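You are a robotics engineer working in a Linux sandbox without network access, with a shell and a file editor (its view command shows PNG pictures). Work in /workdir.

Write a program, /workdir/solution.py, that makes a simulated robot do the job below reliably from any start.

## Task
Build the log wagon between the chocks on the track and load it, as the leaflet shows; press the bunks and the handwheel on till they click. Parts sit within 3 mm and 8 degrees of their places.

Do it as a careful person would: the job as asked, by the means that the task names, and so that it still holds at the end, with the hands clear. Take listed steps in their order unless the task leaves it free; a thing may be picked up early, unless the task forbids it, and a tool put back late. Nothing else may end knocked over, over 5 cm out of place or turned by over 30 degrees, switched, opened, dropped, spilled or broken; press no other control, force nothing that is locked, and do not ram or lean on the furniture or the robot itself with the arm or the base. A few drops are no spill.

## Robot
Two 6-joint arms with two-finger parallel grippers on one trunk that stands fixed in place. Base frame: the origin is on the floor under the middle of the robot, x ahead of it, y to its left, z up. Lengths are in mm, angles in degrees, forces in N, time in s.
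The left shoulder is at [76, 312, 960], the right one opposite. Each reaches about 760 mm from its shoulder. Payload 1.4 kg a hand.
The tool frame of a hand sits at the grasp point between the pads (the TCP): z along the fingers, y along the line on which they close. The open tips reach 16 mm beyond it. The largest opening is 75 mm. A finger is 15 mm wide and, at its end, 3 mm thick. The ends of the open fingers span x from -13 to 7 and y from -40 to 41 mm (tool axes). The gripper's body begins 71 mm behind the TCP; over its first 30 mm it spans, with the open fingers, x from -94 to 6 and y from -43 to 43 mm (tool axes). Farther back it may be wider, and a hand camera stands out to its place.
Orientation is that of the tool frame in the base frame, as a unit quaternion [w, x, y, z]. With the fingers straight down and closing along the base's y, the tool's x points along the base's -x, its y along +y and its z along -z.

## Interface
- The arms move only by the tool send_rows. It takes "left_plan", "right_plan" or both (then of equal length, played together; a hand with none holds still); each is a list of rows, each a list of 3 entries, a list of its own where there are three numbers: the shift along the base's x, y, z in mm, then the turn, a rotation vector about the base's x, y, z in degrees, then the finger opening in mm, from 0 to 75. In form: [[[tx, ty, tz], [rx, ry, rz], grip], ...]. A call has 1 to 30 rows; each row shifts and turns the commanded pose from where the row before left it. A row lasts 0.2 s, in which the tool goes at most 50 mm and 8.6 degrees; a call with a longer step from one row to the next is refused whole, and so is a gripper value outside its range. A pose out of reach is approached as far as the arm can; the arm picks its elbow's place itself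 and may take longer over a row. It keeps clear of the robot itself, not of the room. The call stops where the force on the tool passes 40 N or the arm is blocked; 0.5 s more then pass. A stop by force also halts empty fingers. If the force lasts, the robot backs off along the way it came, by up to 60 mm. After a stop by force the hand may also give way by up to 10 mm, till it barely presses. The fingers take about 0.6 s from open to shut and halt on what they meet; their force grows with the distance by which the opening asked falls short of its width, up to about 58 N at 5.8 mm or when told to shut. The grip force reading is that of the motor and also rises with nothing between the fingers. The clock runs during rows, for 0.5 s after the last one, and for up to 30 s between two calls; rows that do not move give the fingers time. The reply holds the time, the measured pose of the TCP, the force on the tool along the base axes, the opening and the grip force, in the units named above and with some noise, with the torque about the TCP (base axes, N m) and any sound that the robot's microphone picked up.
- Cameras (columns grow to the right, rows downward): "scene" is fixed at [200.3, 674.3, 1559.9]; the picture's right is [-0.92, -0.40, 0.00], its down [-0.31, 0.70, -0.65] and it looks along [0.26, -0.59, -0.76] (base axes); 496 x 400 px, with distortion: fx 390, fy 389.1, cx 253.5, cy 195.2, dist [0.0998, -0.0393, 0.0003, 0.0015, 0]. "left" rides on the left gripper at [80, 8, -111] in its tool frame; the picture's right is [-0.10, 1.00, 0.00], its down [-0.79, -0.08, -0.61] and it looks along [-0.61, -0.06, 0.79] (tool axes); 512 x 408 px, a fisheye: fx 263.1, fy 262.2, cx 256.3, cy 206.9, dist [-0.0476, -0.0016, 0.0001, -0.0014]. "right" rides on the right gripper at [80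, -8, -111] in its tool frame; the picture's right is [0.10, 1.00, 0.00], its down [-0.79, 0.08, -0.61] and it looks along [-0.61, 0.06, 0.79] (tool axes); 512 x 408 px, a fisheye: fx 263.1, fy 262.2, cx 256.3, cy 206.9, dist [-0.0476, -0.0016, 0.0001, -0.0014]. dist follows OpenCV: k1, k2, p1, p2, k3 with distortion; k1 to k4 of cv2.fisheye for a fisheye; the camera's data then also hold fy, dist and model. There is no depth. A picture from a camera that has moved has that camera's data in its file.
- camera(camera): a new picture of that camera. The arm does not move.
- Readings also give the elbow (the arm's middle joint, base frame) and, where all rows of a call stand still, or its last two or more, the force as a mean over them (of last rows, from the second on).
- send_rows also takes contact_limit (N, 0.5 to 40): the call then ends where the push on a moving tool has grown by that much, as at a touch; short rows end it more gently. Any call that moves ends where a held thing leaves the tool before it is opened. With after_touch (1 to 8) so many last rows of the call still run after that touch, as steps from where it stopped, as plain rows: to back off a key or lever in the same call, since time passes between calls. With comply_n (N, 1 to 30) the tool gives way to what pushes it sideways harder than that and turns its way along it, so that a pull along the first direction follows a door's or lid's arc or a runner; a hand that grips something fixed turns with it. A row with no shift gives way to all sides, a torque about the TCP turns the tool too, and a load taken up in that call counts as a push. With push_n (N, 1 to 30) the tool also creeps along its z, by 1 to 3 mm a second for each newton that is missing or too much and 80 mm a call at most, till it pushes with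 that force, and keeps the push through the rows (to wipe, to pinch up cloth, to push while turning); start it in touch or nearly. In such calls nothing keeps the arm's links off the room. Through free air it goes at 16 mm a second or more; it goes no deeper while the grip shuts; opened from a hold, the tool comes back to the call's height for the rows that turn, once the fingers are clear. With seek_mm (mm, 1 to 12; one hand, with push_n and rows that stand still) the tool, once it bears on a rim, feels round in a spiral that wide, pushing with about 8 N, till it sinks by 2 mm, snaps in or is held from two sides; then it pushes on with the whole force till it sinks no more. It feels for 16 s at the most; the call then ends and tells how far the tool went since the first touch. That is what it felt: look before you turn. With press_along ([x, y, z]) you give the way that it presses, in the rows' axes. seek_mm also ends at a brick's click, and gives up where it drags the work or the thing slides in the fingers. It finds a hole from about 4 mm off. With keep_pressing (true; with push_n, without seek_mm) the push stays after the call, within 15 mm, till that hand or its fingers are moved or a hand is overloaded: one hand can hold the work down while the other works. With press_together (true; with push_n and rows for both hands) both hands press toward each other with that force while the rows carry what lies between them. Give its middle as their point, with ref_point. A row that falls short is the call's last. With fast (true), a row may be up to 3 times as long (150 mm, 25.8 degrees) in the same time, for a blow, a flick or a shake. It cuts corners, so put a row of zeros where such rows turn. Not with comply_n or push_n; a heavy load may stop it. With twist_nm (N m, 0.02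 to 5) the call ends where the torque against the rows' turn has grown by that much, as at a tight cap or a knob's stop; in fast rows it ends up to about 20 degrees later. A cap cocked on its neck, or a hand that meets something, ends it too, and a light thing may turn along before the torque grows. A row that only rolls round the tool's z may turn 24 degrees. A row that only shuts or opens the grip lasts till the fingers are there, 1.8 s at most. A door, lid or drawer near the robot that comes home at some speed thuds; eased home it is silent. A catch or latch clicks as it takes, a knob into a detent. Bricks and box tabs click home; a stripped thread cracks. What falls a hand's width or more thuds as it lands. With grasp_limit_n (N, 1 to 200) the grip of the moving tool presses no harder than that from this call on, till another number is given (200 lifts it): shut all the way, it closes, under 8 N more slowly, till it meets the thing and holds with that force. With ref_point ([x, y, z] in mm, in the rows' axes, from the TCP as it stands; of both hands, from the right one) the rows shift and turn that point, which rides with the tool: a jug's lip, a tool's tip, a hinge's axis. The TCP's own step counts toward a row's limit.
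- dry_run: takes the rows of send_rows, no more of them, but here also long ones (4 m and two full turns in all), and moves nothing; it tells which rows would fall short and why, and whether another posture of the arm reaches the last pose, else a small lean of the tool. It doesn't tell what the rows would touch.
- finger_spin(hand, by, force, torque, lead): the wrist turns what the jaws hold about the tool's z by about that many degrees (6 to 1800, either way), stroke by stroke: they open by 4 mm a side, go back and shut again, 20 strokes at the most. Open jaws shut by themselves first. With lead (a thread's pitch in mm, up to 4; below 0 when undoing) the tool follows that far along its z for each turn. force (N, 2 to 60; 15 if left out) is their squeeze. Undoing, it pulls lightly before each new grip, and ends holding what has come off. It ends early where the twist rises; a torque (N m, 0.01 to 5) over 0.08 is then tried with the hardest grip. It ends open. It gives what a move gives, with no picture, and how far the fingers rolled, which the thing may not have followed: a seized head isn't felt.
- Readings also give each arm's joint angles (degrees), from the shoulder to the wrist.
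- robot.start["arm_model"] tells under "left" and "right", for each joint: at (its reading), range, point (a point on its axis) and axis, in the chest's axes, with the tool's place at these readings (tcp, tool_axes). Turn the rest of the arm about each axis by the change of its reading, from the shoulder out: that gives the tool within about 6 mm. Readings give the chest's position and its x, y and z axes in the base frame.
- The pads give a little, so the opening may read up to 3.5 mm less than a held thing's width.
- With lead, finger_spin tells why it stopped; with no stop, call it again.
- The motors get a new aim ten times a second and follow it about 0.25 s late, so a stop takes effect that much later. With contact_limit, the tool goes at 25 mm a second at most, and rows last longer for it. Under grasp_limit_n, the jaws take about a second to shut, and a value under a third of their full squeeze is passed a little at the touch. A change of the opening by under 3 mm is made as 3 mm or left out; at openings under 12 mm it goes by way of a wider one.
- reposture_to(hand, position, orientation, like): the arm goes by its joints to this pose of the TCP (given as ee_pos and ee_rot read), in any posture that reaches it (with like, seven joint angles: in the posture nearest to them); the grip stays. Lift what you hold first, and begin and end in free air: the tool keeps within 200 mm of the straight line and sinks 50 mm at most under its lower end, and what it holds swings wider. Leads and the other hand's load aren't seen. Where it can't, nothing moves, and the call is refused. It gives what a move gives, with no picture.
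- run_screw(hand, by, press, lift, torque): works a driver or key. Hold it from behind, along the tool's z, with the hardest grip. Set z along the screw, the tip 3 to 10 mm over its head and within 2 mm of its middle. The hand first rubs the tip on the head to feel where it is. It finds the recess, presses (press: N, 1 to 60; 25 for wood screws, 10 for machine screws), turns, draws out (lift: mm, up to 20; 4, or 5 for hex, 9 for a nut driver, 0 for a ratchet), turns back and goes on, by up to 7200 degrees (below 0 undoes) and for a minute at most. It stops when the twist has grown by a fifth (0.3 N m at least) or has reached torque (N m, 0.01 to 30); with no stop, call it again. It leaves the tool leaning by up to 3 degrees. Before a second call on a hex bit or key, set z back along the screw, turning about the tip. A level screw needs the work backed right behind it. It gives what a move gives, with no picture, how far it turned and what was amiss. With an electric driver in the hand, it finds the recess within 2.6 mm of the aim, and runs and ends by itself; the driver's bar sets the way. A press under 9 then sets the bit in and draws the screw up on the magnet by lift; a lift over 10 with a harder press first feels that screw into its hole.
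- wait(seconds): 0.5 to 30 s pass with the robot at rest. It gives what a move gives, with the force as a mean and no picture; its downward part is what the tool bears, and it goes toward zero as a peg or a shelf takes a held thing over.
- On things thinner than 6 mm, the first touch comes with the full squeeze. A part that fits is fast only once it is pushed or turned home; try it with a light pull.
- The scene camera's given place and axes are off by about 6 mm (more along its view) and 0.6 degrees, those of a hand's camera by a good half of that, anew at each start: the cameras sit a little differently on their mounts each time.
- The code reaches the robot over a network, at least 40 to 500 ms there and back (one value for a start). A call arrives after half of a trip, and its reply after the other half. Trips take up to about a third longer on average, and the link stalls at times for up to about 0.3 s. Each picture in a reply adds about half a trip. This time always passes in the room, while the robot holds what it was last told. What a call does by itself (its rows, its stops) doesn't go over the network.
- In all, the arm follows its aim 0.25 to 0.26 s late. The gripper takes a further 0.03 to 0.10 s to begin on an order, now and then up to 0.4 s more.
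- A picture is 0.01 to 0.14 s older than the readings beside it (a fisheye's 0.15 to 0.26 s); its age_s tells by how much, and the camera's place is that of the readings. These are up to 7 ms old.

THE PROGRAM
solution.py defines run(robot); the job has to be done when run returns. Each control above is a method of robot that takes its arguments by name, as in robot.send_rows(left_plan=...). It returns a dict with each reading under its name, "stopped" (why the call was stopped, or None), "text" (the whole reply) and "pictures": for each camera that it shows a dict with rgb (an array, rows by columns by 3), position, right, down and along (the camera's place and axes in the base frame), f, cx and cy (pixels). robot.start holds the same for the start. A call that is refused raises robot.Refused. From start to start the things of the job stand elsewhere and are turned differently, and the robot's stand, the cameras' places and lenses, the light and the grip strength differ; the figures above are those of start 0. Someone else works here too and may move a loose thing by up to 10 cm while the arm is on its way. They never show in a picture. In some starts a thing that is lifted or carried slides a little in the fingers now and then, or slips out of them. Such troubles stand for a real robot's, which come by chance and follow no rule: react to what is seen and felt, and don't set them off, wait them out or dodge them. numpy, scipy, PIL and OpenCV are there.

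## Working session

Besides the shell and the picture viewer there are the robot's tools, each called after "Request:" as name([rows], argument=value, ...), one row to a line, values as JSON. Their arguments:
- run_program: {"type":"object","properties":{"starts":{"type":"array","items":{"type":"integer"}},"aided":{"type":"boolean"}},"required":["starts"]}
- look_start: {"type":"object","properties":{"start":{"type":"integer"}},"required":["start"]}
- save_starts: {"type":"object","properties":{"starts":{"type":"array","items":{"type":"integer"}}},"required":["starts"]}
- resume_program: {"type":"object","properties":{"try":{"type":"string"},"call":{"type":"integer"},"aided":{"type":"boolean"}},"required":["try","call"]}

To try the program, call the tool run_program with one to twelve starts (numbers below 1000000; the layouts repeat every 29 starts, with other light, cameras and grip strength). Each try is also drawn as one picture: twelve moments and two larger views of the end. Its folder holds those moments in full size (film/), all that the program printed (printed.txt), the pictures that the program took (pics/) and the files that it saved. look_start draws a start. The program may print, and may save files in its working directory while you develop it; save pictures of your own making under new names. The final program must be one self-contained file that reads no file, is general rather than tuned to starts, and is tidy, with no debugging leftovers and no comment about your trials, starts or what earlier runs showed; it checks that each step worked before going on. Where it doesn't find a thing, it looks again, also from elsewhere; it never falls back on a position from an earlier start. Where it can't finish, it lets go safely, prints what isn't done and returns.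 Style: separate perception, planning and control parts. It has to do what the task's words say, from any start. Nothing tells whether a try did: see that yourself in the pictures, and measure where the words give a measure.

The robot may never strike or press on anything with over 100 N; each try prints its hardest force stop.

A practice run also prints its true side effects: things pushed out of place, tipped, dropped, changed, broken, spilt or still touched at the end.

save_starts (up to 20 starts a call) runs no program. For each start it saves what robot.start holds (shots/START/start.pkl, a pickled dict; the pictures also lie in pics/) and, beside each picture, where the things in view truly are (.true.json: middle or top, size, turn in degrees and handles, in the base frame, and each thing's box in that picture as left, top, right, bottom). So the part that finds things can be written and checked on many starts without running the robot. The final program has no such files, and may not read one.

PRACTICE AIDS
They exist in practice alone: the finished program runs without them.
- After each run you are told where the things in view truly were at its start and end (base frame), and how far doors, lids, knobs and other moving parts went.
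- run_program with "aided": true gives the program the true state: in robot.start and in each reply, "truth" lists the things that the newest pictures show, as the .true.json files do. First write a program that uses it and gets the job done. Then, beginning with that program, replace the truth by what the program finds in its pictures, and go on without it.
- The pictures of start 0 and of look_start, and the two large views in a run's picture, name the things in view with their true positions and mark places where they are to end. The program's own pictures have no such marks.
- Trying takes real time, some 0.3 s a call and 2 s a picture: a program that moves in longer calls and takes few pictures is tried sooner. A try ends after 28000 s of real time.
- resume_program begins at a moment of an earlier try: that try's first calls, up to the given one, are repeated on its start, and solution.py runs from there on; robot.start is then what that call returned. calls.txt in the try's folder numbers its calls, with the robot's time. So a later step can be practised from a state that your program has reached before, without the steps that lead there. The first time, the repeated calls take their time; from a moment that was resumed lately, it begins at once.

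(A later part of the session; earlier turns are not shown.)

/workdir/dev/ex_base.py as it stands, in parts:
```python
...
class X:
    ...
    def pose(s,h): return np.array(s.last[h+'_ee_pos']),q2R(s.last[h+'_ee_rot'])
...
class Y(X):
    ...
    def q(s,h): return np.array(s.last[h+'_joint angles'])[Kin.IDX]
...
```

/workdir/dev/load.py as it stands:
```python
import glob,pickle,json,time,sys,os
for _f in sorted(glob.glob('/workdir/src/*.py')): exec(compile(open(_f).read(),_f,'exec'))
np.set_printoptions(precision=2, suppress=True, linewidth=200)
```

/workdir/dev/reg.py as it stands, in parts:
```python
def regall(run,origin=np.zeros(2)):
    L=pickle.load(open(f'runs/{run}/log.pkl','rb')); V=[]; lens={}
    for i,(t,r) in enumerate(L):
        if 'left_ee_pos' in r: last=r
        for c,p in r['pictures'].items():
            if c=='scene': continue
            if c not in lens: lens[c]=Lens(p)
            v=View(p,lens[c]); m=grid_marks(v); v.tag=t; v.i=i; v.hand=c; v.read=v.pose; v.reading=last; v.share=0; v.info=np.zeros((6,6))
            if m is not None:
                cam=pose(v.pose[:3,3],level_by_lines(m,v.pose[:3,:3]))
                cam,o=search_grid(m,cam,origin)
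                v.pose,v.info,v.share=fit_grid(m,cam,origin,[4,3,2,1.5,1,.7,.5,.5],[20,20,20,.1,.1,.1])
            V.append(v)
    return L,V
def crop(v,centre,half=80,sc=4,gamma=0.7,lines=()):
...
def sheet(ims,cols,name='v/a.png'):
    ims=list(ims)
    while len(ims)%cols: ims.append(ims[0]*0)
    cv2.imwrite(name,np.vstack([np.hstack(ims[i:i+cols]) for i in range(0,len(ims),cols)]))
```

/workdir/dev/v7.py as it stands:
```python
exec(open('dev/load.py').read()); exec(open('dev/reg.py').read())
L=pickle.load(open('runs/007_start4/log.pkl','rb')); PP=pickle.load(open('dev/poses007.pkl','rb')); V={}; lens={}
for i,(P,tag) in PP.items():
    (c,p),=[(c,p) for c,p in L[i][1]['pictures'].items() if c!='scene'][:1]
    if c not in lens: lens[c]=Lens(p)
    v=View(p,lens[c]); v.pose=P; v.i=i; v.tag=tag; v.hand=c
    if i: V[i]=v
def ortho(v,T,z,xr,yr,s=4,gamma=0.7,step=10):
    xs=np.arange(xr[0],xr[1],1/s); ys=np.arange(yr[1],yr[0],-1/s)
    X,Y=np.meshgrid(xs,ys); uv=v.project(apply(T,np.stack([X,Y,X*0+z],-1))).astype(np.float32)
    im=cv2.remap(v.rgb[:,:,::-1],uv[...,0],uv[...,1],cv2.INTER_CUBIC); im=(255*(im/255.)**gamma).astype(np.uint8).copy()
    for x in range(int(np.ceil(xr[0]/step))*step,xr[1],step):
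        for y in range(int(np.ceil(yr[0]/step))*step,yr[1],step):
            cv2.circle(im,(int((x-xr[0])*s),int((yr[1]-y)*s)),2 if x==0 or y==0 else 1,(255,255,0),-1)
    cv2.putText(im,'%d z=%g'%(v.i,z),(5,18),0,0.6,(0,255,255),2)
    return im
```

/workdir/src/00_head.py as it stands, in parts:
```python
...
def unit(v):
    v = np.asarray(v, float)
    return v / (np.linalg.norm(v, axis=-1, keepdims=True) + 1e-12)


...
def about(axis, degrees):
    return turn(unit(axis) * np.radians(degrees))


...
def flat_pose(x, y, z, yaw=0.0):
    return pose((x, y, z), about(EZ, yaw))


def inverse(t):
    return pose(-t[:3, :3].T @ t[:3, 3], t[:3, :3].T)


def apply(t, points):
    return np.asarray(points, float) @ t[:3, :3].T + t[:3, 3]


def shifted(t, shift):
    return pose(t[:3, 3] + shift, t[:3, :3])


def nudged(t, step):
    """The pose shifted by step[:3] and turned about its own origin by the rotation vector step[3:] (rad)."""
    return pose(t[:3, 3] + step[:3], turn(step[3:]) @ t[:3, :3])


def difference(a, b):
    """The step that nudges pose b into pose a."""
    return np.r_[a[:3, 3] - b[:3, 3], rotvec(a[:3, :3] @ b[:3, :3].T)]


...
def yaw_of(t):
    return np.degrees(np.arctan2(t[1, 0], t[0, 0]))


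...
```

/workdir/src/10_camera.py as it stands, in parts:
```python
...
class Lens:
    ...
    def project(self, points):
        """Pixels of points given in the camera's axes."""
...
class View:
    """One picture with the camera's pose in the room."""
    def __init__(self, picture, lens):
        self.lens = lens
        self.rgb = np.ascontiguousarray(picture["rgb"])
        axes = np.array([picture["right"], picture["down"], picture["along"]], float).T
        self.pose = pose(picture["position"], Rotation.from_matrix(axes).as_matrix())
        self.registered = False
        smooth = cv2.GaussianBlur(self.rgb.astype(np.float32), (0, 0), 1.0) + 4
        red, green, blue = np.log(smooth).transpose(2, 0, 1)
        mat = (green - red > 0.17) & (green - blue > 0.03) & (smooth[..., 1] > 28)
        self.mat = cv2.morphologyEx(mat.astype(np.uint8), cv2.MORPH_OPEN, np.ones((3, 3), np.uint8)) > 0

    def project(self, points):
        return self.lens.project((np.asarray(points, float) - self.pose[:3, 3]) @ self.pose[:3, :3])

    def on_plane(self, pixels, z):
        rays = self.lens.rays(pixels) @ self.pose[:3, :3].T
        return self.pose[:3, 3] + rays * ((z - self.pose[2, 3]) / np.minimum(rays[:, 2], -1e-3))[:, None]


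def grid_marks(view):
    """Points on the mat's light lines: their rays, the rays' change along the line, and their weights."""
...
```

```bash
cd /workdir; cat > /tmp/t.py <<'EOF'
exec(open('dev/load.py').read()); exec(open('dev/reg.py').read())
L=pickle.load(open('runs/008_start4/log.pkl','rb'))
ims=[]
for i,(t,r) in enumerate(L):
    if 'qc' in r and i%2==0: print(i,(np.array(r['left_joint angles'])[[0,1,3,4,5,6]]-r['qc']).round(1),end=' | ' if i%6 else '\n')
    if t.startswith('grip'):
        im=r['pictures']['left']['rgb'][::-1,::-1,::-1]; im=(255*(im/255.)**0.5).astype(np.uint8).copy(); cv2.putText(im,t,(5,18),0,0.6,(0,255,255),2); ims.append(im)
sheet(ims,4)
EOF
python3 /tmp/t.py; grep -E "^[0-9.]+ [0-9.]+$|unreach" runs/008_start4/printed.txt
```

```text
46 [-0.3 -0.   0.   0.6 -0.7  0.1] | 48 [-0.2 -0.1 -0.1 -0.2 -0.8 -0.3]
50 [-0.2 -0.2  0.  -0.4 -0.9 -0.7] | 52 [-0.1 -0.  -0.2 -0.5 -0.5 -0.8] | 54 [-0.2 -0.4  0.5 -0.7 -0.7 -0.7]
56 [-0.2 -0.4  0.2 -0.6 -0.6 -0.6] | 58 [-0.1 -0.2  0.  -0.4 -0.5 -0.4] | 60 [-0.1  0.1 -0.4  0.2 -0.1  0.1]
62 [-0.1  0.3 -0.1  0.5  0.3  0.4] | 64 [ 0.   0.6 -0.8  1.   0.3  0.4] | 66 [-0.1  0.3 -0.1  0.9  0.1  0.2]
68 [ 0.1  0.3 -0.1  0.9  0.5  0.7] | 70 [-0.1  0.2  0.1  0.7  0.4  0.5] | 72 [ 0.   0.2 -0.1  0.7  0.5  0.5]
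74 [-0.1  0.3 -0.2  0.7  0.3  0.4] | 76 [-0.1  0.5 -0.3  0.9  0.4  0.3] | 78 [-0.2  0.3  0.   0.6  0.3  0.1]
80 [-0.2  0.5 -0.6  1.   0.1  0.3] | 82 [-0.3  0.5 -0.4  0.9 -0.1 -0.1] | 84 [-0.2  0.2  0.2  0.2 -0.5 -0.5]
86 [-0.1 -0.  -0.1 -0.2 -0.7 -0.8] | 88 [-0.2 -0.3  0.  -0.5 -0.7 -0.8] | 90 [-0.2 -0.4  0.3 -0.7 -0.5 -0.6]
92 [-0.1 -0.2  0.3 -0.1 -0.6 -0.6] | 94 [-0.1 -0.2  0.1 -0.7 -0.8 -0.8] | 96 [-0.1  0.  -0.4 -0.3 -0.8 -0.8]
98 [-0.2 -0.6  0.4 -0.6 -0.8 -0.8] | 100 [-0.   0.1 -0.1  0.4  0.1 -0.1] | 102 [-0.   0.2 -0.   0.6  0.4  0.5]
104 [ 0.1  0.6 -0.6  1.3  0.6  0.7] | 106 [-0.   0.2  0.2  0.2  0.4  0.4] | 108 [-0.   0.2  0.3  0.2  0.4  0.4]
110 [-0.   0.1  0.3  0.2  0.4  0.4] | unreachable [420, -60, 870] 535.8645176771815 [  33.97   13.38  114.83   52.24   93.61 -116.  ]
75.0 0.1
60.0 0.1
45.0 0.0
30.0 0.1
20.0 0.1
10.0 0.0
5.0 0.1
0.0 39.7
10.0 0.1
30.0 0.0
74.6 0.1
```

View /workdir/v/a.png

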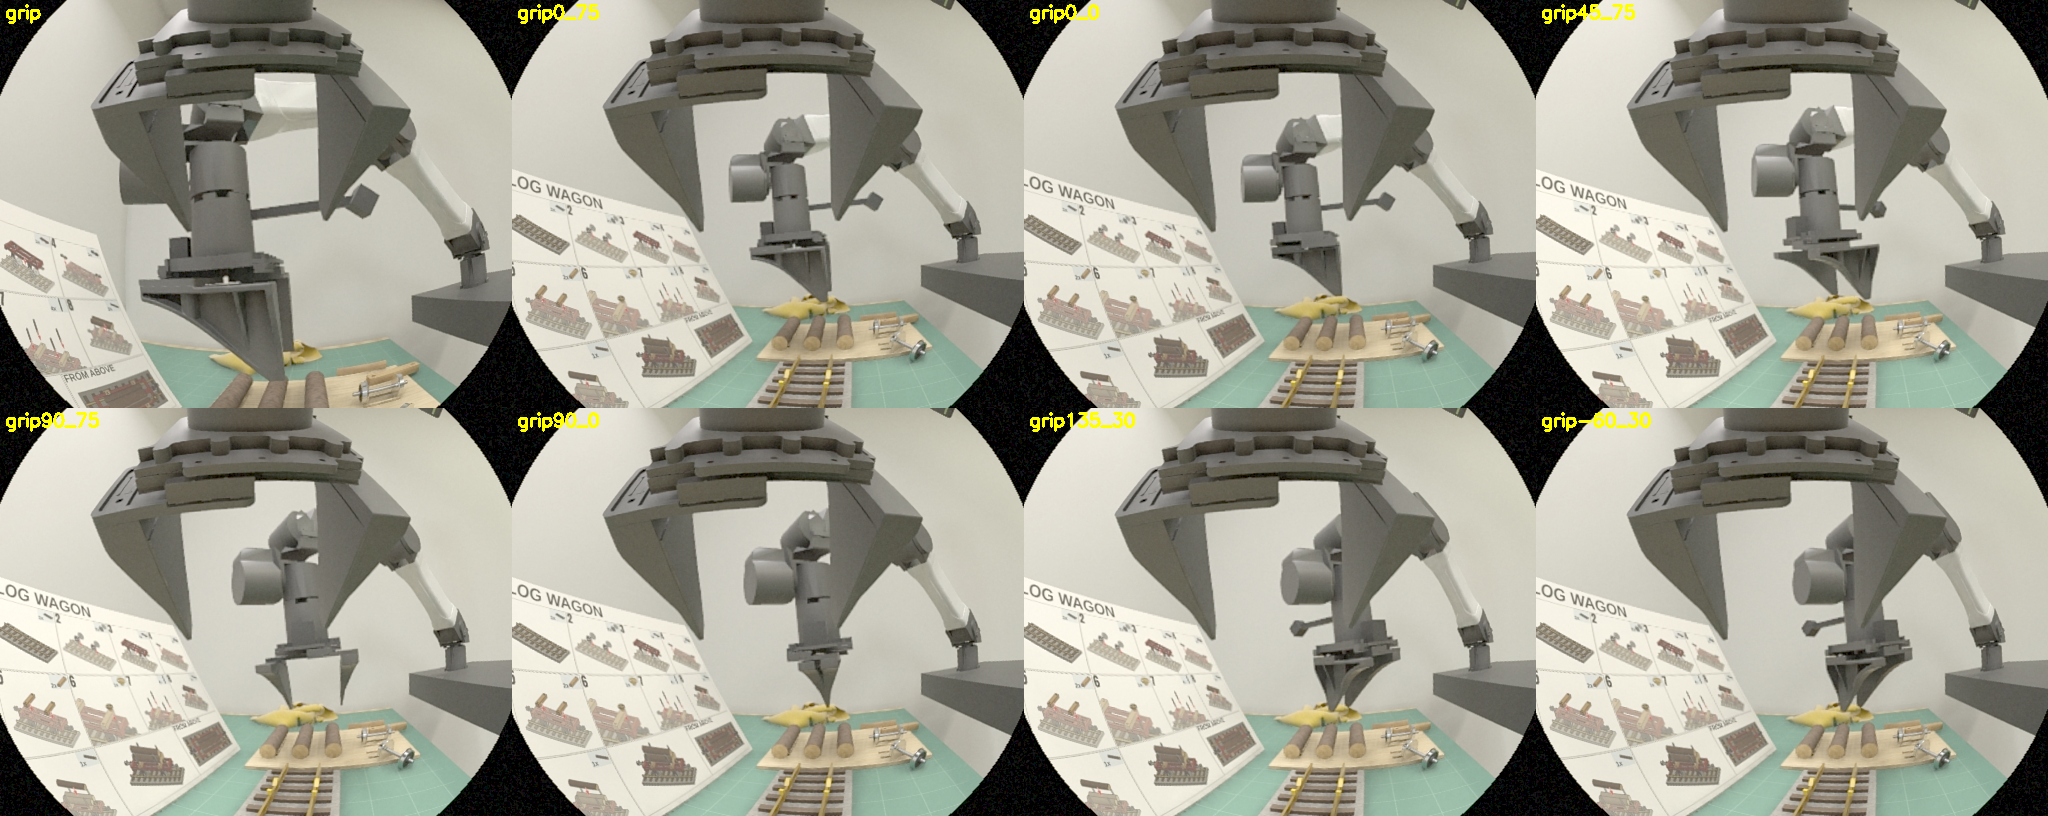

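```bash
cd /workdir; cat > /tmp/t.py <<'EOF'
exec(open('dev/v7.py').read())
from scipy.spatial.transform import Rotation as Rot
def q2R(q): return Rot.from_quat([q[1],q[2],q[3],q[0]]).as_matrix()
L=pickle.load(open('runs/008_start4/log.pkl','rb'))
ims=[];o=[]
for i,(t,r) in enumerate(L):
    if 'left_ee_pos' in r: last=r
    if t in('grip','grip90_75'):
        p=r['pictures']['left']; v=View(p,Lens(p)); v.i=i; m=grid_marks(v)
        v.pose=v.pose@pose((0,0,0),about(v.pose[:3,:3].T@EY,3.5))
        T=pose(last['right_ee_pos'],q2R(last['right_ee_rot']))
        if t=='grip': ims.append(ortho(v,T@pose((0,0,0),np.array([[1,0,0],[0,0,-1],[0,1,0.]]).T),-37.5,(-120,130),(-190,50),3,0.5))
        else: ims.append(ortho(v,T@pose((0,0,0),np.array([[0,1,0],[0,0,-1],[-1,0,0.]]).T),0,(-100,100),(-50,190),3,0.5))
    if t in('open75','open30','open0') and len(o)<3:
        im=r['pictures']['left']['rgb'][120:370,80:440,::-1]; o.append(cv2.resize((255*(im/255.)**0.5).astype(np.uint8),None,fx=1.25,fy=1.25))
v=None
for i,(t,r) in enumerate(L):
    if 'left_ee_pos' in r: last=r
    if t=='grip':
        p=r['pictures']['left']; v=View(p,Lens(p)); v.i=i
        T=pose(last['right_ee_pos'],q2R(last['right_ee_rot']))
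        ims[0]=ortho(v,T@pose((0,37.5,0),np.array([[1,0,0],[0,0,-1],[0,1,0.]]).T),0,(-120,130),(-50,190),3,0.5)
top=np.hstack(ims); bot=np.hstack(o)
cv2.imwrite('v/a.png',np.vstack([top,bot[:,:top.shape[1]]]))
EOF
python3 /tmp/t.py
```

```text
(no output)
```

View /workdir/v/a.png

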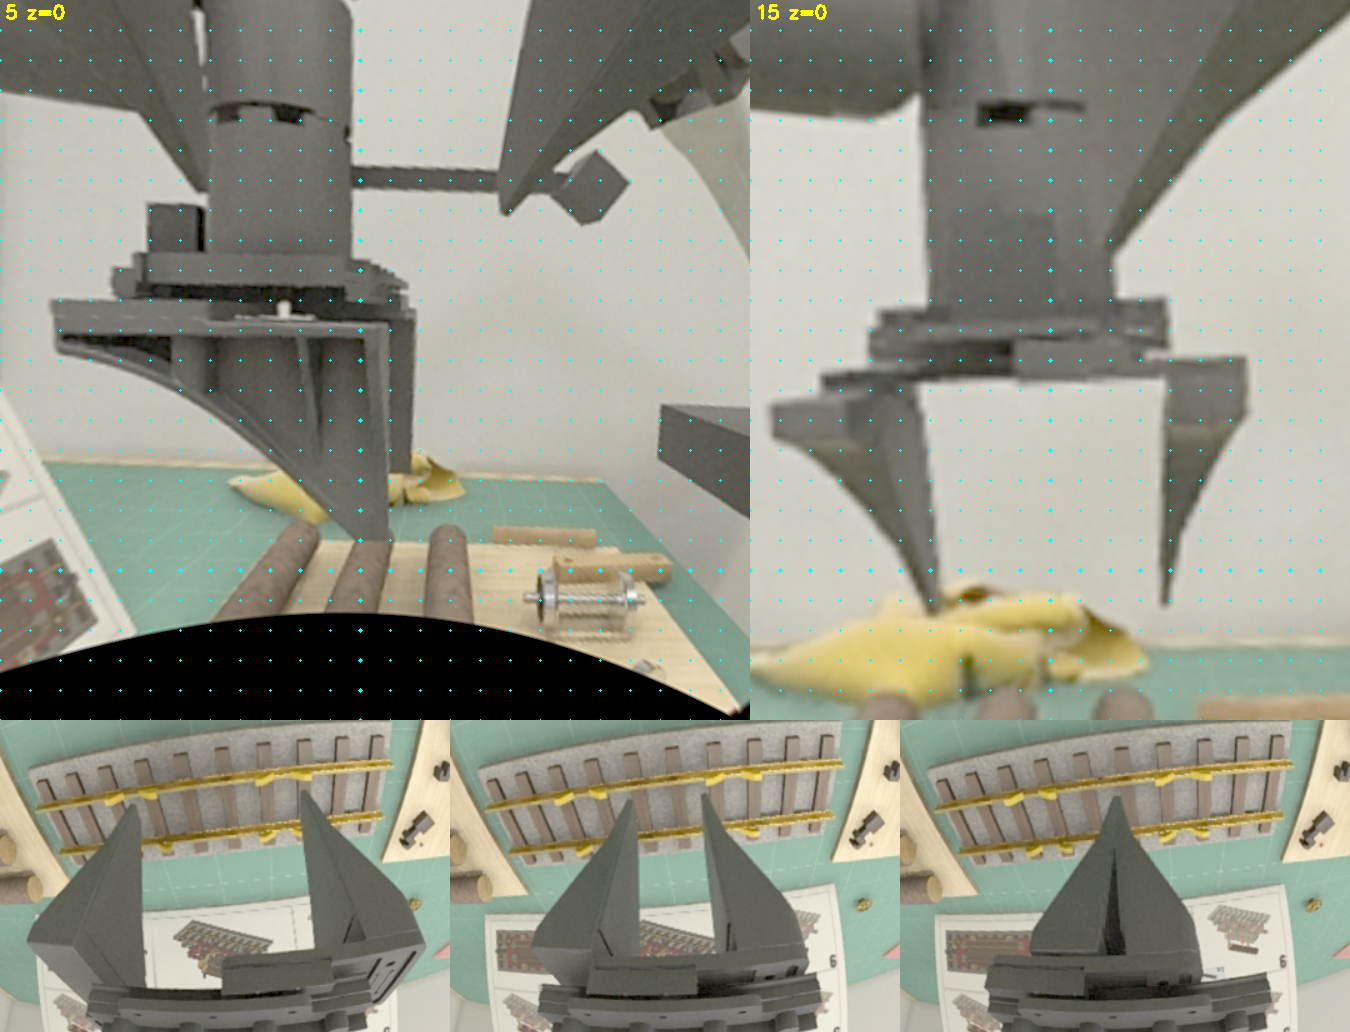

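```bash
cd /workdir; cat > src/05_solids.py <<'EOF'
class Solids:
    """A body made of boxes and cylinders (round about their own z)."""

    def __init__(self, poses=(), halves=(), round_=()):
        self.poses = np.array(poses, float).reshape(-1, 4, 4)
        self.halves = np.array(halves, float).reshape(-1, 3)
        self.round = np.array(round_, bool).reshape(-1)

    def __add__(self, other):
        return Solids(np.concatenate([self.poses, other.poses]), np.concatenate([self.halves, other.halves]),
                      np.concatenate([self.round, other.round]))

    def __len__(self):
        return len(self.round)

    def at(self, t):
        return Solids(t @ self.poses, self.halves, self.round)

    def near(self, point, radius):
        keep = self.distances(np.array([point]))[0] < radius
        return Solids(self.poses[keep], self.halves[keep], self.round[keep])

    def _local(self, points):
        rots = self.poses[:, :3, :3]
        flat = points @ rots.transpose(1, 0, 2).reshape(3, -1)
        return flat.reshape(len(points), -1, 3) - np.einsum("mi,mij->mj", self.poses[:, :3, 3], rots)

    def distances(self, points):
        """Signed distance of each point from each solid."""
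        local = self._local(points)
        over = np.abs(local) - self.halves
        over[:, self.round, 0] = np.hypot(local[:, self.round, 0], local[:, self.round, 1]) - self.halves[self.round, 0]
        over[:, self.round, 1] = -1e3
        return np.sqrt((np.maximum(over, 0) ** 2).sum(2)) + np.minimum(over.max(2), 0)

    def distance(self, points):
        return self.distances(points).min(1) if len(self) else np.full(len(points), 1e3)

    def hides(self, points, eye, skin=0.25):
        """Whether the line of sight from the eye to each point passes through the body."""
        if not len(self) or not len(points):
            return np.zeros(len(points), bool)
        start, half = self._local(points), self.halves - skin
        step = self._local(eye[None]) - start
        step[np.abs(step) < 1e-9] = 1e-9
        a, b = (-half - start) / step, (half - start) / step
        enter, leave = np.minimum(a, b).max(2), np.maximum(a, b).min(2)
        s, d = start[:, self.round, :2], step[:, self.round, :2]
        dd, sd = (d * d).sum(2), (s * d).sum(2)
        square = sd * sd - dd * ((s * s).sum(2) - half[self.round, 0] ** 2)
        root = np.sqrt(np.maximum(square, 0))
        enter[:, self.round] = np.maximum(enter[:, self.round], np.where(square > 0, (-sd - root) / dd, 2))
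        leave[:, self.round] = np.minimum(leave[:, self.round], (-sd + root) / dd)
        return ((enter < leave) & (leave > 0) & (enter < 1)).any(1)


def box(x, y, z):
    """A box between the given (low, high) bounds."""
    low, high = np.sort(np.array([x, y, z], float), 1).T
    return Solids([pose((low + high) / 2)], [(high - low) / 2], [False])


def cylinder(a, b, radius):
    a, b = np.array(a, float), np.array(b, float)
    z = unit(b - a)
    x = unit(np.cross(EY if abs(z[1]) < 0.9 else EZ, z))
    return Solids([pose((a + b) / 2, np.array([x, np.cross(z, x), z]).T)],
                  [(radius, radius, np.linalg.norm(b - a) / 2)], [True])


def union(bodies):
    return sum(bodies, Solids())


def spaced(half, step):
    count = max(2, int(round(2 * half / step)))
    return ((np.arange(count) + 0.5) / count * 2 - 1) * half


def circle(centre, radius, step, rot=np.eye(3)):
    """Points round a circle about rot's z, and their outward normals."""
    angle = spaced(np.pi, min(step / radius, 0.45))
    outward = np.c_[np.cos(angle), np.sin(angle), 0 * angle] @ rot.T
    return centre + radius * outward, outward


def sharp_edges(body, step):
    """Points on the solids' sharp edges, each with the normals of its two faces."""
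    found = []
    for t, half, is_round in zip(body.poses, body.halves, body.round):
        axes = t[:3, :3].T
        for sign in (-1, 1) if is_round else ():
            points, outward = circle(t[:3, 3] + sign * half[2] * axes[2], half[0], step, t[:3, :3])
            found.append(np.stack(np.broadcast_arrays(points, outward, sign * axes[2]), 1))
        for k, a, b in () if is_round else itertools.product(range(3), (-1, 1), (-1, 1)):
            i, j = (k + 1) % 3, (k + 2) % 3
            points = t[:3, 3] + a * half[i] * axes[i] + b * half[j] * axes[j] + np.outer(spaced(half[k], step), axes[k])
            found.append(np.stack(np.broadcast_arrays(points, a * axes[i], b * axes[j]), 1))
    return np.concatenate(found)


class Shape:
    """A rigid thing as the cameras see it: its body, and the lines that show on it."""

    def __init__(self, body, step=3.0, drawn=None, rings=()):
        self.body, self.step = body, step
        self.drawn = body if drawn is None else drawn
        edges = sharp_edges(self.drawn, step)
        point, one, other = edges.transpose(1, 0, 2)
        free = [body.distance(point + 0.3 * (a * one + b * other)) > 0 for a, b in ((1, -1), (-1, 1), (1, 1))]
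        self.kept = (free[0] == free[1]) & free[2]
        edges = edges[self.kept]
        lines = [np.stack([edges[:, 0], np.cross(edges[:, 1], edges[:, 2]), edges[:, 1], edges[:, 2]], 1)]
        for centre, radius, normal in rings:
            rot = cylinder((0, 0, 0), normal, 1).poses[0, :3, :3]
            points, outward = circle(np.array(centre, float), radius, step / 2, rot)
            lines.append(np.stack(np.broadcast_arrays(points, np.cross(rot[:, 2], outward), rot[:, 2], rot[:, 2]), 1))
        self.lines = np.concatenate(lines)
        self.hull = sharp_edges(body, 8.0)[:, 0]

    def outline(self, eye):
        """Points and directions of the lines that the eye (given in the shape's axes) sees."""
        points, tangents, one, other = self.lines.transpose(1, 0, 2)
        sight = unit(eye - points)
        facing = np.maximum((sight * one).sum(1), (sight * other).sum(1)) > 0.1
        points, tangents = [points[facing]], [tangents[facing]]
        for t, half in zip(self.drawn.poses[self.drawn.round], self.drawn.halves[self.drawn.round]):
            x, y, _ = (eye - t[:3, 3]) @ t[:3, :3]
            if half[2] < 1.5 or np.hypot(x, y) < 1.5 * half[0]:
                continue
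            along = spaced(half[2], self.step)
            for side in (-1, 1):
                angle = np.arctan2(y, x) + side * np.arccos(half[0] / np.hypot(x, y))
                rim = t[:3, 3] + half[0] * (np.cos(angle) * t[:3, 0] + np.sin(angle) * t[:3, 1])
                points.append(rim + np.outer(along, t[:3, 2]))
                tangents.append(np.tile(t[:3, 2], (len(along), 1)))
        points, tangents = np.concatenate(points), np.concatenate(tangents)
        seen = ~self.body.hides(points, eye) & (np.abs((unit(eye - points) * tangents).sum(1)) < 0.95)
        return points[seen], tangents[seen]


EOF
cat > /tmp/t.py <<'EOF'
exec(open('dev/v7.py').read())
T=flat_pose(401,402,750,-5)
A=[ortho(V[i],T,45,(-130,140),(-55,55),3.5,0.6) for i in(36,40,44,48)]
T2=flat_pose(435,100,742,-90)
A+=[ortho(V[i],T2,12,(-150,120),(-55,55),3.5,0.6) for i in(4,8)]
sheet(A,2)
EOF
python3 /tmp/t.py
```

```text
(no output)
```

View /workdir/v/a.png

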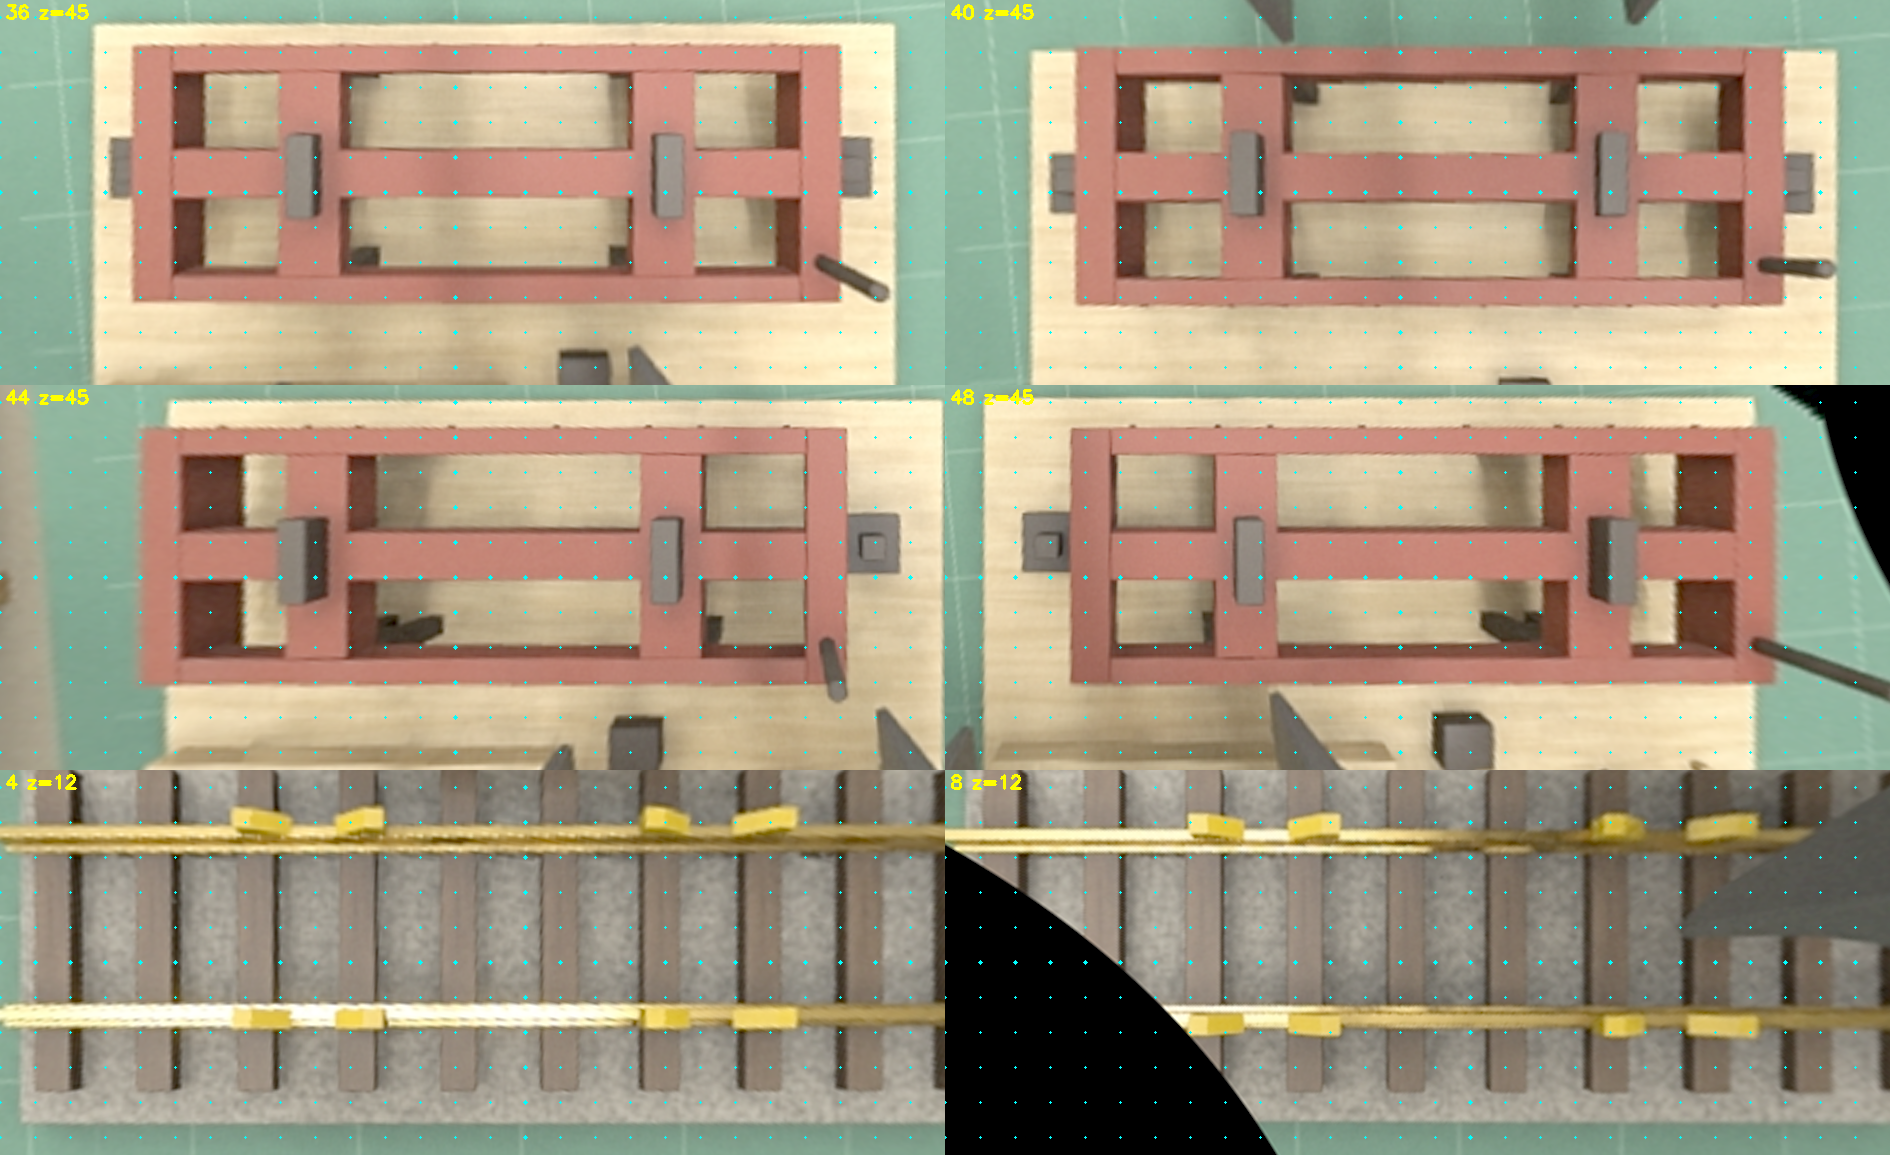

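```bash
cd /workdir; cat > src/15_fit.py <<'EOF'
# ======================================================================================================
# Perception: fitting shapes to the edges in pictures
# ======================================================================================================

def sample(image, pixels):
    """The image's values at an array of pixels that has two dimensions."""
    pixels = pixels.astype(np.float32)
    return cv2.remap(image, pixels[..., 0], pixels[..., 1], cv2.INTER_LINEAR, borderMode=cv2.BORDER_REPLICATE)


def in_picture(view, points, tangents):
    """Pixels and unit normals of lines in the picture, and which of them the picture shows."""
    pixels = view.project(points)
    normals = unit(view.project(points + 0.5 * tangents) - pixels)[:, ::-1] * [-1, 1]
    return pixels, normals, view.shows(pixels)


def nearest_edges(view, pixels, normals, reach):
    """How far along each normal the likeliest edge lies (px), and how clear it is (0 to 1)."""
    offsets = np.arange(-reach - 1, reach + 1.01, 0.5)
    line = pixels[:, None] + offsets[:, None] * normals[:, None]
    side = normals[:, None, ::-1] * [-1, 1]
    profile = sum(sample(view.tone, line + k * side) for k in (-1, 0, 1)) / 3
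    slope = np.linalg.norm(profile[:, 2:] - profile[:, :-2], axis=2)
    strength = slope / (0.03 * profile[:, 1:-1].mean(2) + view.noise)
    offsets, middle = offsets[2:-2], slope[:, 1:-1]
    peak = (middle >= slope[:, :-2]) & (middle > slope[:, 2:])
    merit = peak * np.sqrt(strength[:, 1:-1]) * np.exp(-(offsets / reach) ** 2)
    best, rows = merit.argmax(1), np.arange(len(pixels))
    a, b, c = slope[rows, best], slope[rows, best + 1], slope[rows, best + 2]
    fine = 0.25 * (a - c) / np.minimum(a - 2 * b + c, -1e-6)
    clear = np.clip((strength[rows, best + 1] - 0.7) / 1.8, 0, 1) * (merit[rows, best] > 0)
    return offsets[best] + np.clip(fine, -0.3, 0.3), clear


def pixel_jacobian(view, points, pixels, normals, pivot):
    """How far lines move along their normals (px) when their points are nudged about the pivot."""
    moved = view.project(points[:, None] + 0.1 * np.eye(3)) - pixels[:, None]
    gradient = (moved * normals[:, None]).sum(2) / 0.1
    return np.c_[gradient, np.cross(points - pivot, gradient)]


def visible_lines(shape, t, view, screens=None):
    """The lines of a shape at pose t that the view shows: points, pixels and normals."""
    eye = view.pose[:3, 3]
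    points, tangents = shape.outline(apply(inverse(t), eye))
    points, tangents = apply(t, points), tangents @ t[:3, :3].T
    pixels, normals, shown = in_picture(view, points, tangents)
    if screens is not None:
        shown &= ~screens.hides(points, eye, skin=-0.4)
    shown &= ~view.fingers_hide(points, pixels)
    return points[shown], pixels[shown], normals[shown]


def spread_prior(spread, rot=np.eye(3)):
    """Information matrix from standard deviations (mm, degrees) along the axes of rot."""
    weights = 1 / (np.array(spread, float) * [1, 1, 1, *[np.pi / 180] * 3]) ** 2
    both = np.kron(np.eye(2), rot)
    return both @ np.diag(weights) @ both.T


class Fit:
    """A fitted pose, with the share of the shape's lines that the pictures bear out."""

    def __init__(self, t, support=0.0, count=0, information=np.zeros((6, 6))):
        self.pose, self.support, self.count, self.information = t, support, count, information


def fit_shape(shape, t, views, prior, reaches=(5, 4, 3, 2, 1.5, 1.5), screens=None, anchor=None):
    """Moves the shape onto the edges of the views, held by the prior at the anchor (or where it began)."""
    anchor = t if anchor is None else anchor
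    result = Fit(t)
    for reach in reaches:
        jac, offset, clear = [np.zeros((0, 6))], [np.zeros(0)], [np.zeros(0)]
        for view in views:
            points, pixels, normals = visible_lines(shape, t, view, screens)
            if len(points):
                found = nearest_edges(view, pixels, normals, reach)
                jac.append(pixel_jacobian(view, points, pixels, normals, t[:3, 3]))
                offset.append(found[0])
                clear.append(found[1])
        jac, offset, clear = np.concatenate(jac), np.concatenate(offset), np.concatenate(clear)
        if len(offset) < 8:
            return Fit(t)
        step, pull = np.zeros(6), prior @ difference(anchor, t)
        for width in (reach, 0.5 * reach, 0.3 * reach):
            weight = clear / (1 + ((offset - jac @ step) / width) ** 2) ** 2
            information = jac.T @ (jac * weight[:, None])
            step = np.linalg.solve(information + prior, jac.T @ (weight * offset) + pull)
        t = nudged(t, step)
        support = (clear * np.exp(-((offset - jac @ step) / 0.8) ** 2)).sum() / (len(offset) + 5)
        result = Fit(t, support, len(offset), information)
    return result


EOF
python3 - <<'EOF'
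s=open('/workdir/src/10_camera.py').read()
s=s.replace('''        self.registered = False
''','''        self.registered = False
        self.tone = cv2.GaussianBlur(self.rgb.astype(np.float32), (0, 0), 0.6)
        self.noise = 0.4 + 1.2 * float(np.median(np.abs(np.diff(self.tone[60:340, 100:400], axis=1))))
''')
s=s.replace('''    def on_plane(''','''    def shows(self, pixels):
        inside = (pixels > 5).all(-1) & (pixels < [self.lens.width - 6, self.lens.height - 6]).all(-1)
        return inside & (np.linalg.norm((pixels - self.lens.centre) / self.lens.focal, axis=-1) < 0.96)

    def fingers_hide(self, points, pixels):
        return np.zeros(len(points), bool)

    def on_plane(''')
open('/workdir/src/10_camera.py','w').write(s)
s=open('/workdir/dev/v7.py').read()
s=s.replace("v.pose=P;","v.pose=shifted(P,[-10,-5,0]);")
s+='''
def measure(build,par,items,sd=1.0,free=None,its=(4,3,2,2,1.5,1.5)):
    """items: list of (pose, views, spread)"""
    names=[k for k in par if free is None or k in free]; par0=dict(par); par=dict(par); T=[it[0] for it in items]
    for reach in its:
        sh=build(**par); J=[];E=[];W=[]; n=len(names)+6*len(items)
        alts=[build(**{**par,k:par[k]+0.02}) for k in names]
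        for a,(t0,views,spread) in enumerate(items):
            t=T[a]
            for v in views:
                pts,px,nr=visible_lines(sh,t,v)
                if len(pts)==0: continue
                off,cl=nearest_edges(v,px,nr,reach); j=np.zeros((len(pts),n)); jj=pixel_jacobian(v,pts,px,nr,t[:3,3])
                j[:,len(names)+6*a:len(names)+6*a+6]=jj
                from scipy.spatial import cKDTree
                for k,alt in enumerate(alts):
                    p2=apply(t,alt.outline(apply(inverse(t),v.pose[:3,3]))[0]); d,ix=cKDTree(p2).query(pts)
                    j[:,k]=((p2[ix]-pts)*jj[:,:3]).sum(1)/0.02*(d<0.1)
                J.append(j);E.append(off);W.append(cl)
        J=np.vstack(J);E=np.concatenate(E);W=np.concatenate(W)
        P=np.zeros((n,n)); P[:len(names),:len(names)]=np.eye(len(names))/sd**2; pull=np.zeros(n); pull[:len(names)]=[(par0[k]-par[k])/sd**2 for k in names]
        for a,it in enumerate(items):
            s=slice(len(names)+6*a,len(names)+6*a+6); P[s,s]=spread_prior(it[2]); pull[s]=P[s,s]@difference(it[0],T[a])
        st=np.zeros(n)
        for w in(reach,.5*reach,.3*reach):
            ww=W/(1+((E-J@st)/w)**2)**2; H=J.T@(J*ww[:,None])+P; st=np.linalg.solve(H,J.T@(ww*E)+pull)
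        for k,nm in enumerate(names): par[nm]+=st[k]
        for a in range(len(items)): T[a]=nudged(T[a],st[len(names)+6*a:len(names)+6*a+6])
    s=np.sqrt(np.diag(np.linalg.inv(H)))
    print(' '.join('%s=%.2f(%.2f)'%(k,par[k],s[i]) for i,k in enumerate(names)))
    for t in T: print('  pose',t[:3,3],'yaw %.1f'%yaw_of(t),'tilt %.1f'%np.degrees(np.arccos(min(1,t[2,2]))))
    return build(**par),T
def overlay(v,sh,t,centre=None,half=80,sc=4,gamma=0.6):
    c=t[:3,3] if centre is None else centre
    im=crop(v,c,half,sc,gamma); u=np.round(v.project(c)).astype(int)
    pts,px,nr=visible_lines(sh,t,v)
    for q in (u+half-px)*sc: cv2.circle(im,tuple(np.round(q*16).astype(int)),16,(255,255,0),-1,cv2.LINE_AA,4)
    return im
'''
open('/workdir/dev/v7.py','w').write(s)
EOF
cat > dev/m_frame.py <<'EOF'
exec(open('dev/v7.py').read())
def frame(L,Li,W,Wi,top,zb,zs,c,zc,b,bw,zbo,tx,ty,tz,tb,sL,sW,sz,sz0,px,pw,pz,fx,fy,fr,fz,gx,gi,gy0,gy1,ax,gz):
    B=[box((-Li,Li),(-c,c),(zc,top))]
    for s in(-1,1):
        B+=[box((-Li,Li),(s*Wi,s*W),(zs,top)),box((s*Li,s*L),(-W,W),(zb,top)),box((s*(b-bw),s*(b+bw)),(-Wi,Wi),(zbo,top)),
            box((s*(tb-tx),s*(tb+tx)),(-ty,ty),(top-1,tz)),box((s*(L-3),s*sL),(-sW,sW),(sz0,sz)),box((s*(px-pw),s*(px+pw)),(-pw,pw),(sz-1,pz))]
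        for r in(-1,1):
            B+=[box((s*ax-gx,s*ax+gx),(r*gy0,r*gy1),(gz,zs+1))]+[box((s*ax+k*gi,s*ax+k*gx),(r*gy0,r*gy1),(0,gz+1)) for k in(-1,1)]
    B+=[cylinder((fx,fy,top-1),(fx,fy,fz),fr)]
    return Shape(union(B),2.0)
par=dict(L=104,Li=92,W=37.5,Wi=30,top=41,zb=23,zs=29,c=7,zc=29,b=54,bw=9,zbo=29,tx=4,ty=12,tz=48,tb=54,sL=124,sW=10,sz=20,sz0=17,px=115,pw=4,pz=26,fx=98,fy=-26,fr=2.5,fz=71,gx=11,gi=3.5,gy0=30,gy1=35,ax=54,gz=14)
T=flat_pose(401,402,750,-5)
vs=[V[i] for i in(32,36,40,44,48,52,56,80,72,64,60)]
sh,(t,)=measure(frame,par,[(T,vs,[2,2,.001,.01,.01,1])],its=(5,4,4,3,3,2,2,1.5,1.5))
sheet([overlay(V[i],sh,t,apply(t,c)) for i,c in[(44,[95,0,40]),(52,[-100,0,25]),(56,[100,0,40]),(80,[-55,-30,20]),(72,[50,-30,20]),(48,[-85,0,40])]],3)
EOF
time python3 dev/m_frame.py
```

```text
L=103.84(0.04) Li=92.06(0.04) W=37.93(0.02) Wi=30.12(0.03) top=40.71(0.02) zb=22.59(0.09) zs=29.37(0.05) c=6.98(0.03) zc=29.52(0.08) b=51.99(0.03) bw=9.00(0.03) zbo=29.58(0.12) tx=3.86(0.05) ty=11.91(0.08) tz=48.78(0.08) tb=51.95(0.05) sL=124.73(0.12) sW=10.20(0.07) sz=19.77(0.15) sz0=18.63(0.24) px=114.01(0.15) pw=3.67(0.09) pz=28.41(0.20) fx=97.88(0.07) fy=-25.96(0.07) fr=2.37(0.04) fz=70.37(0.15) gx=10.88(0.07) gi=3.58(0.13) gy0=30.28(0.09) gy1=36.63(0.11) ax=52.04(0.06) gz=12.32(0.30)
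  pose [399.8  401.39 750.  ] yaw -4.9 tilt 0.0
real	0m29.956s
user	0m30.617s
sys	0m0.476s
```

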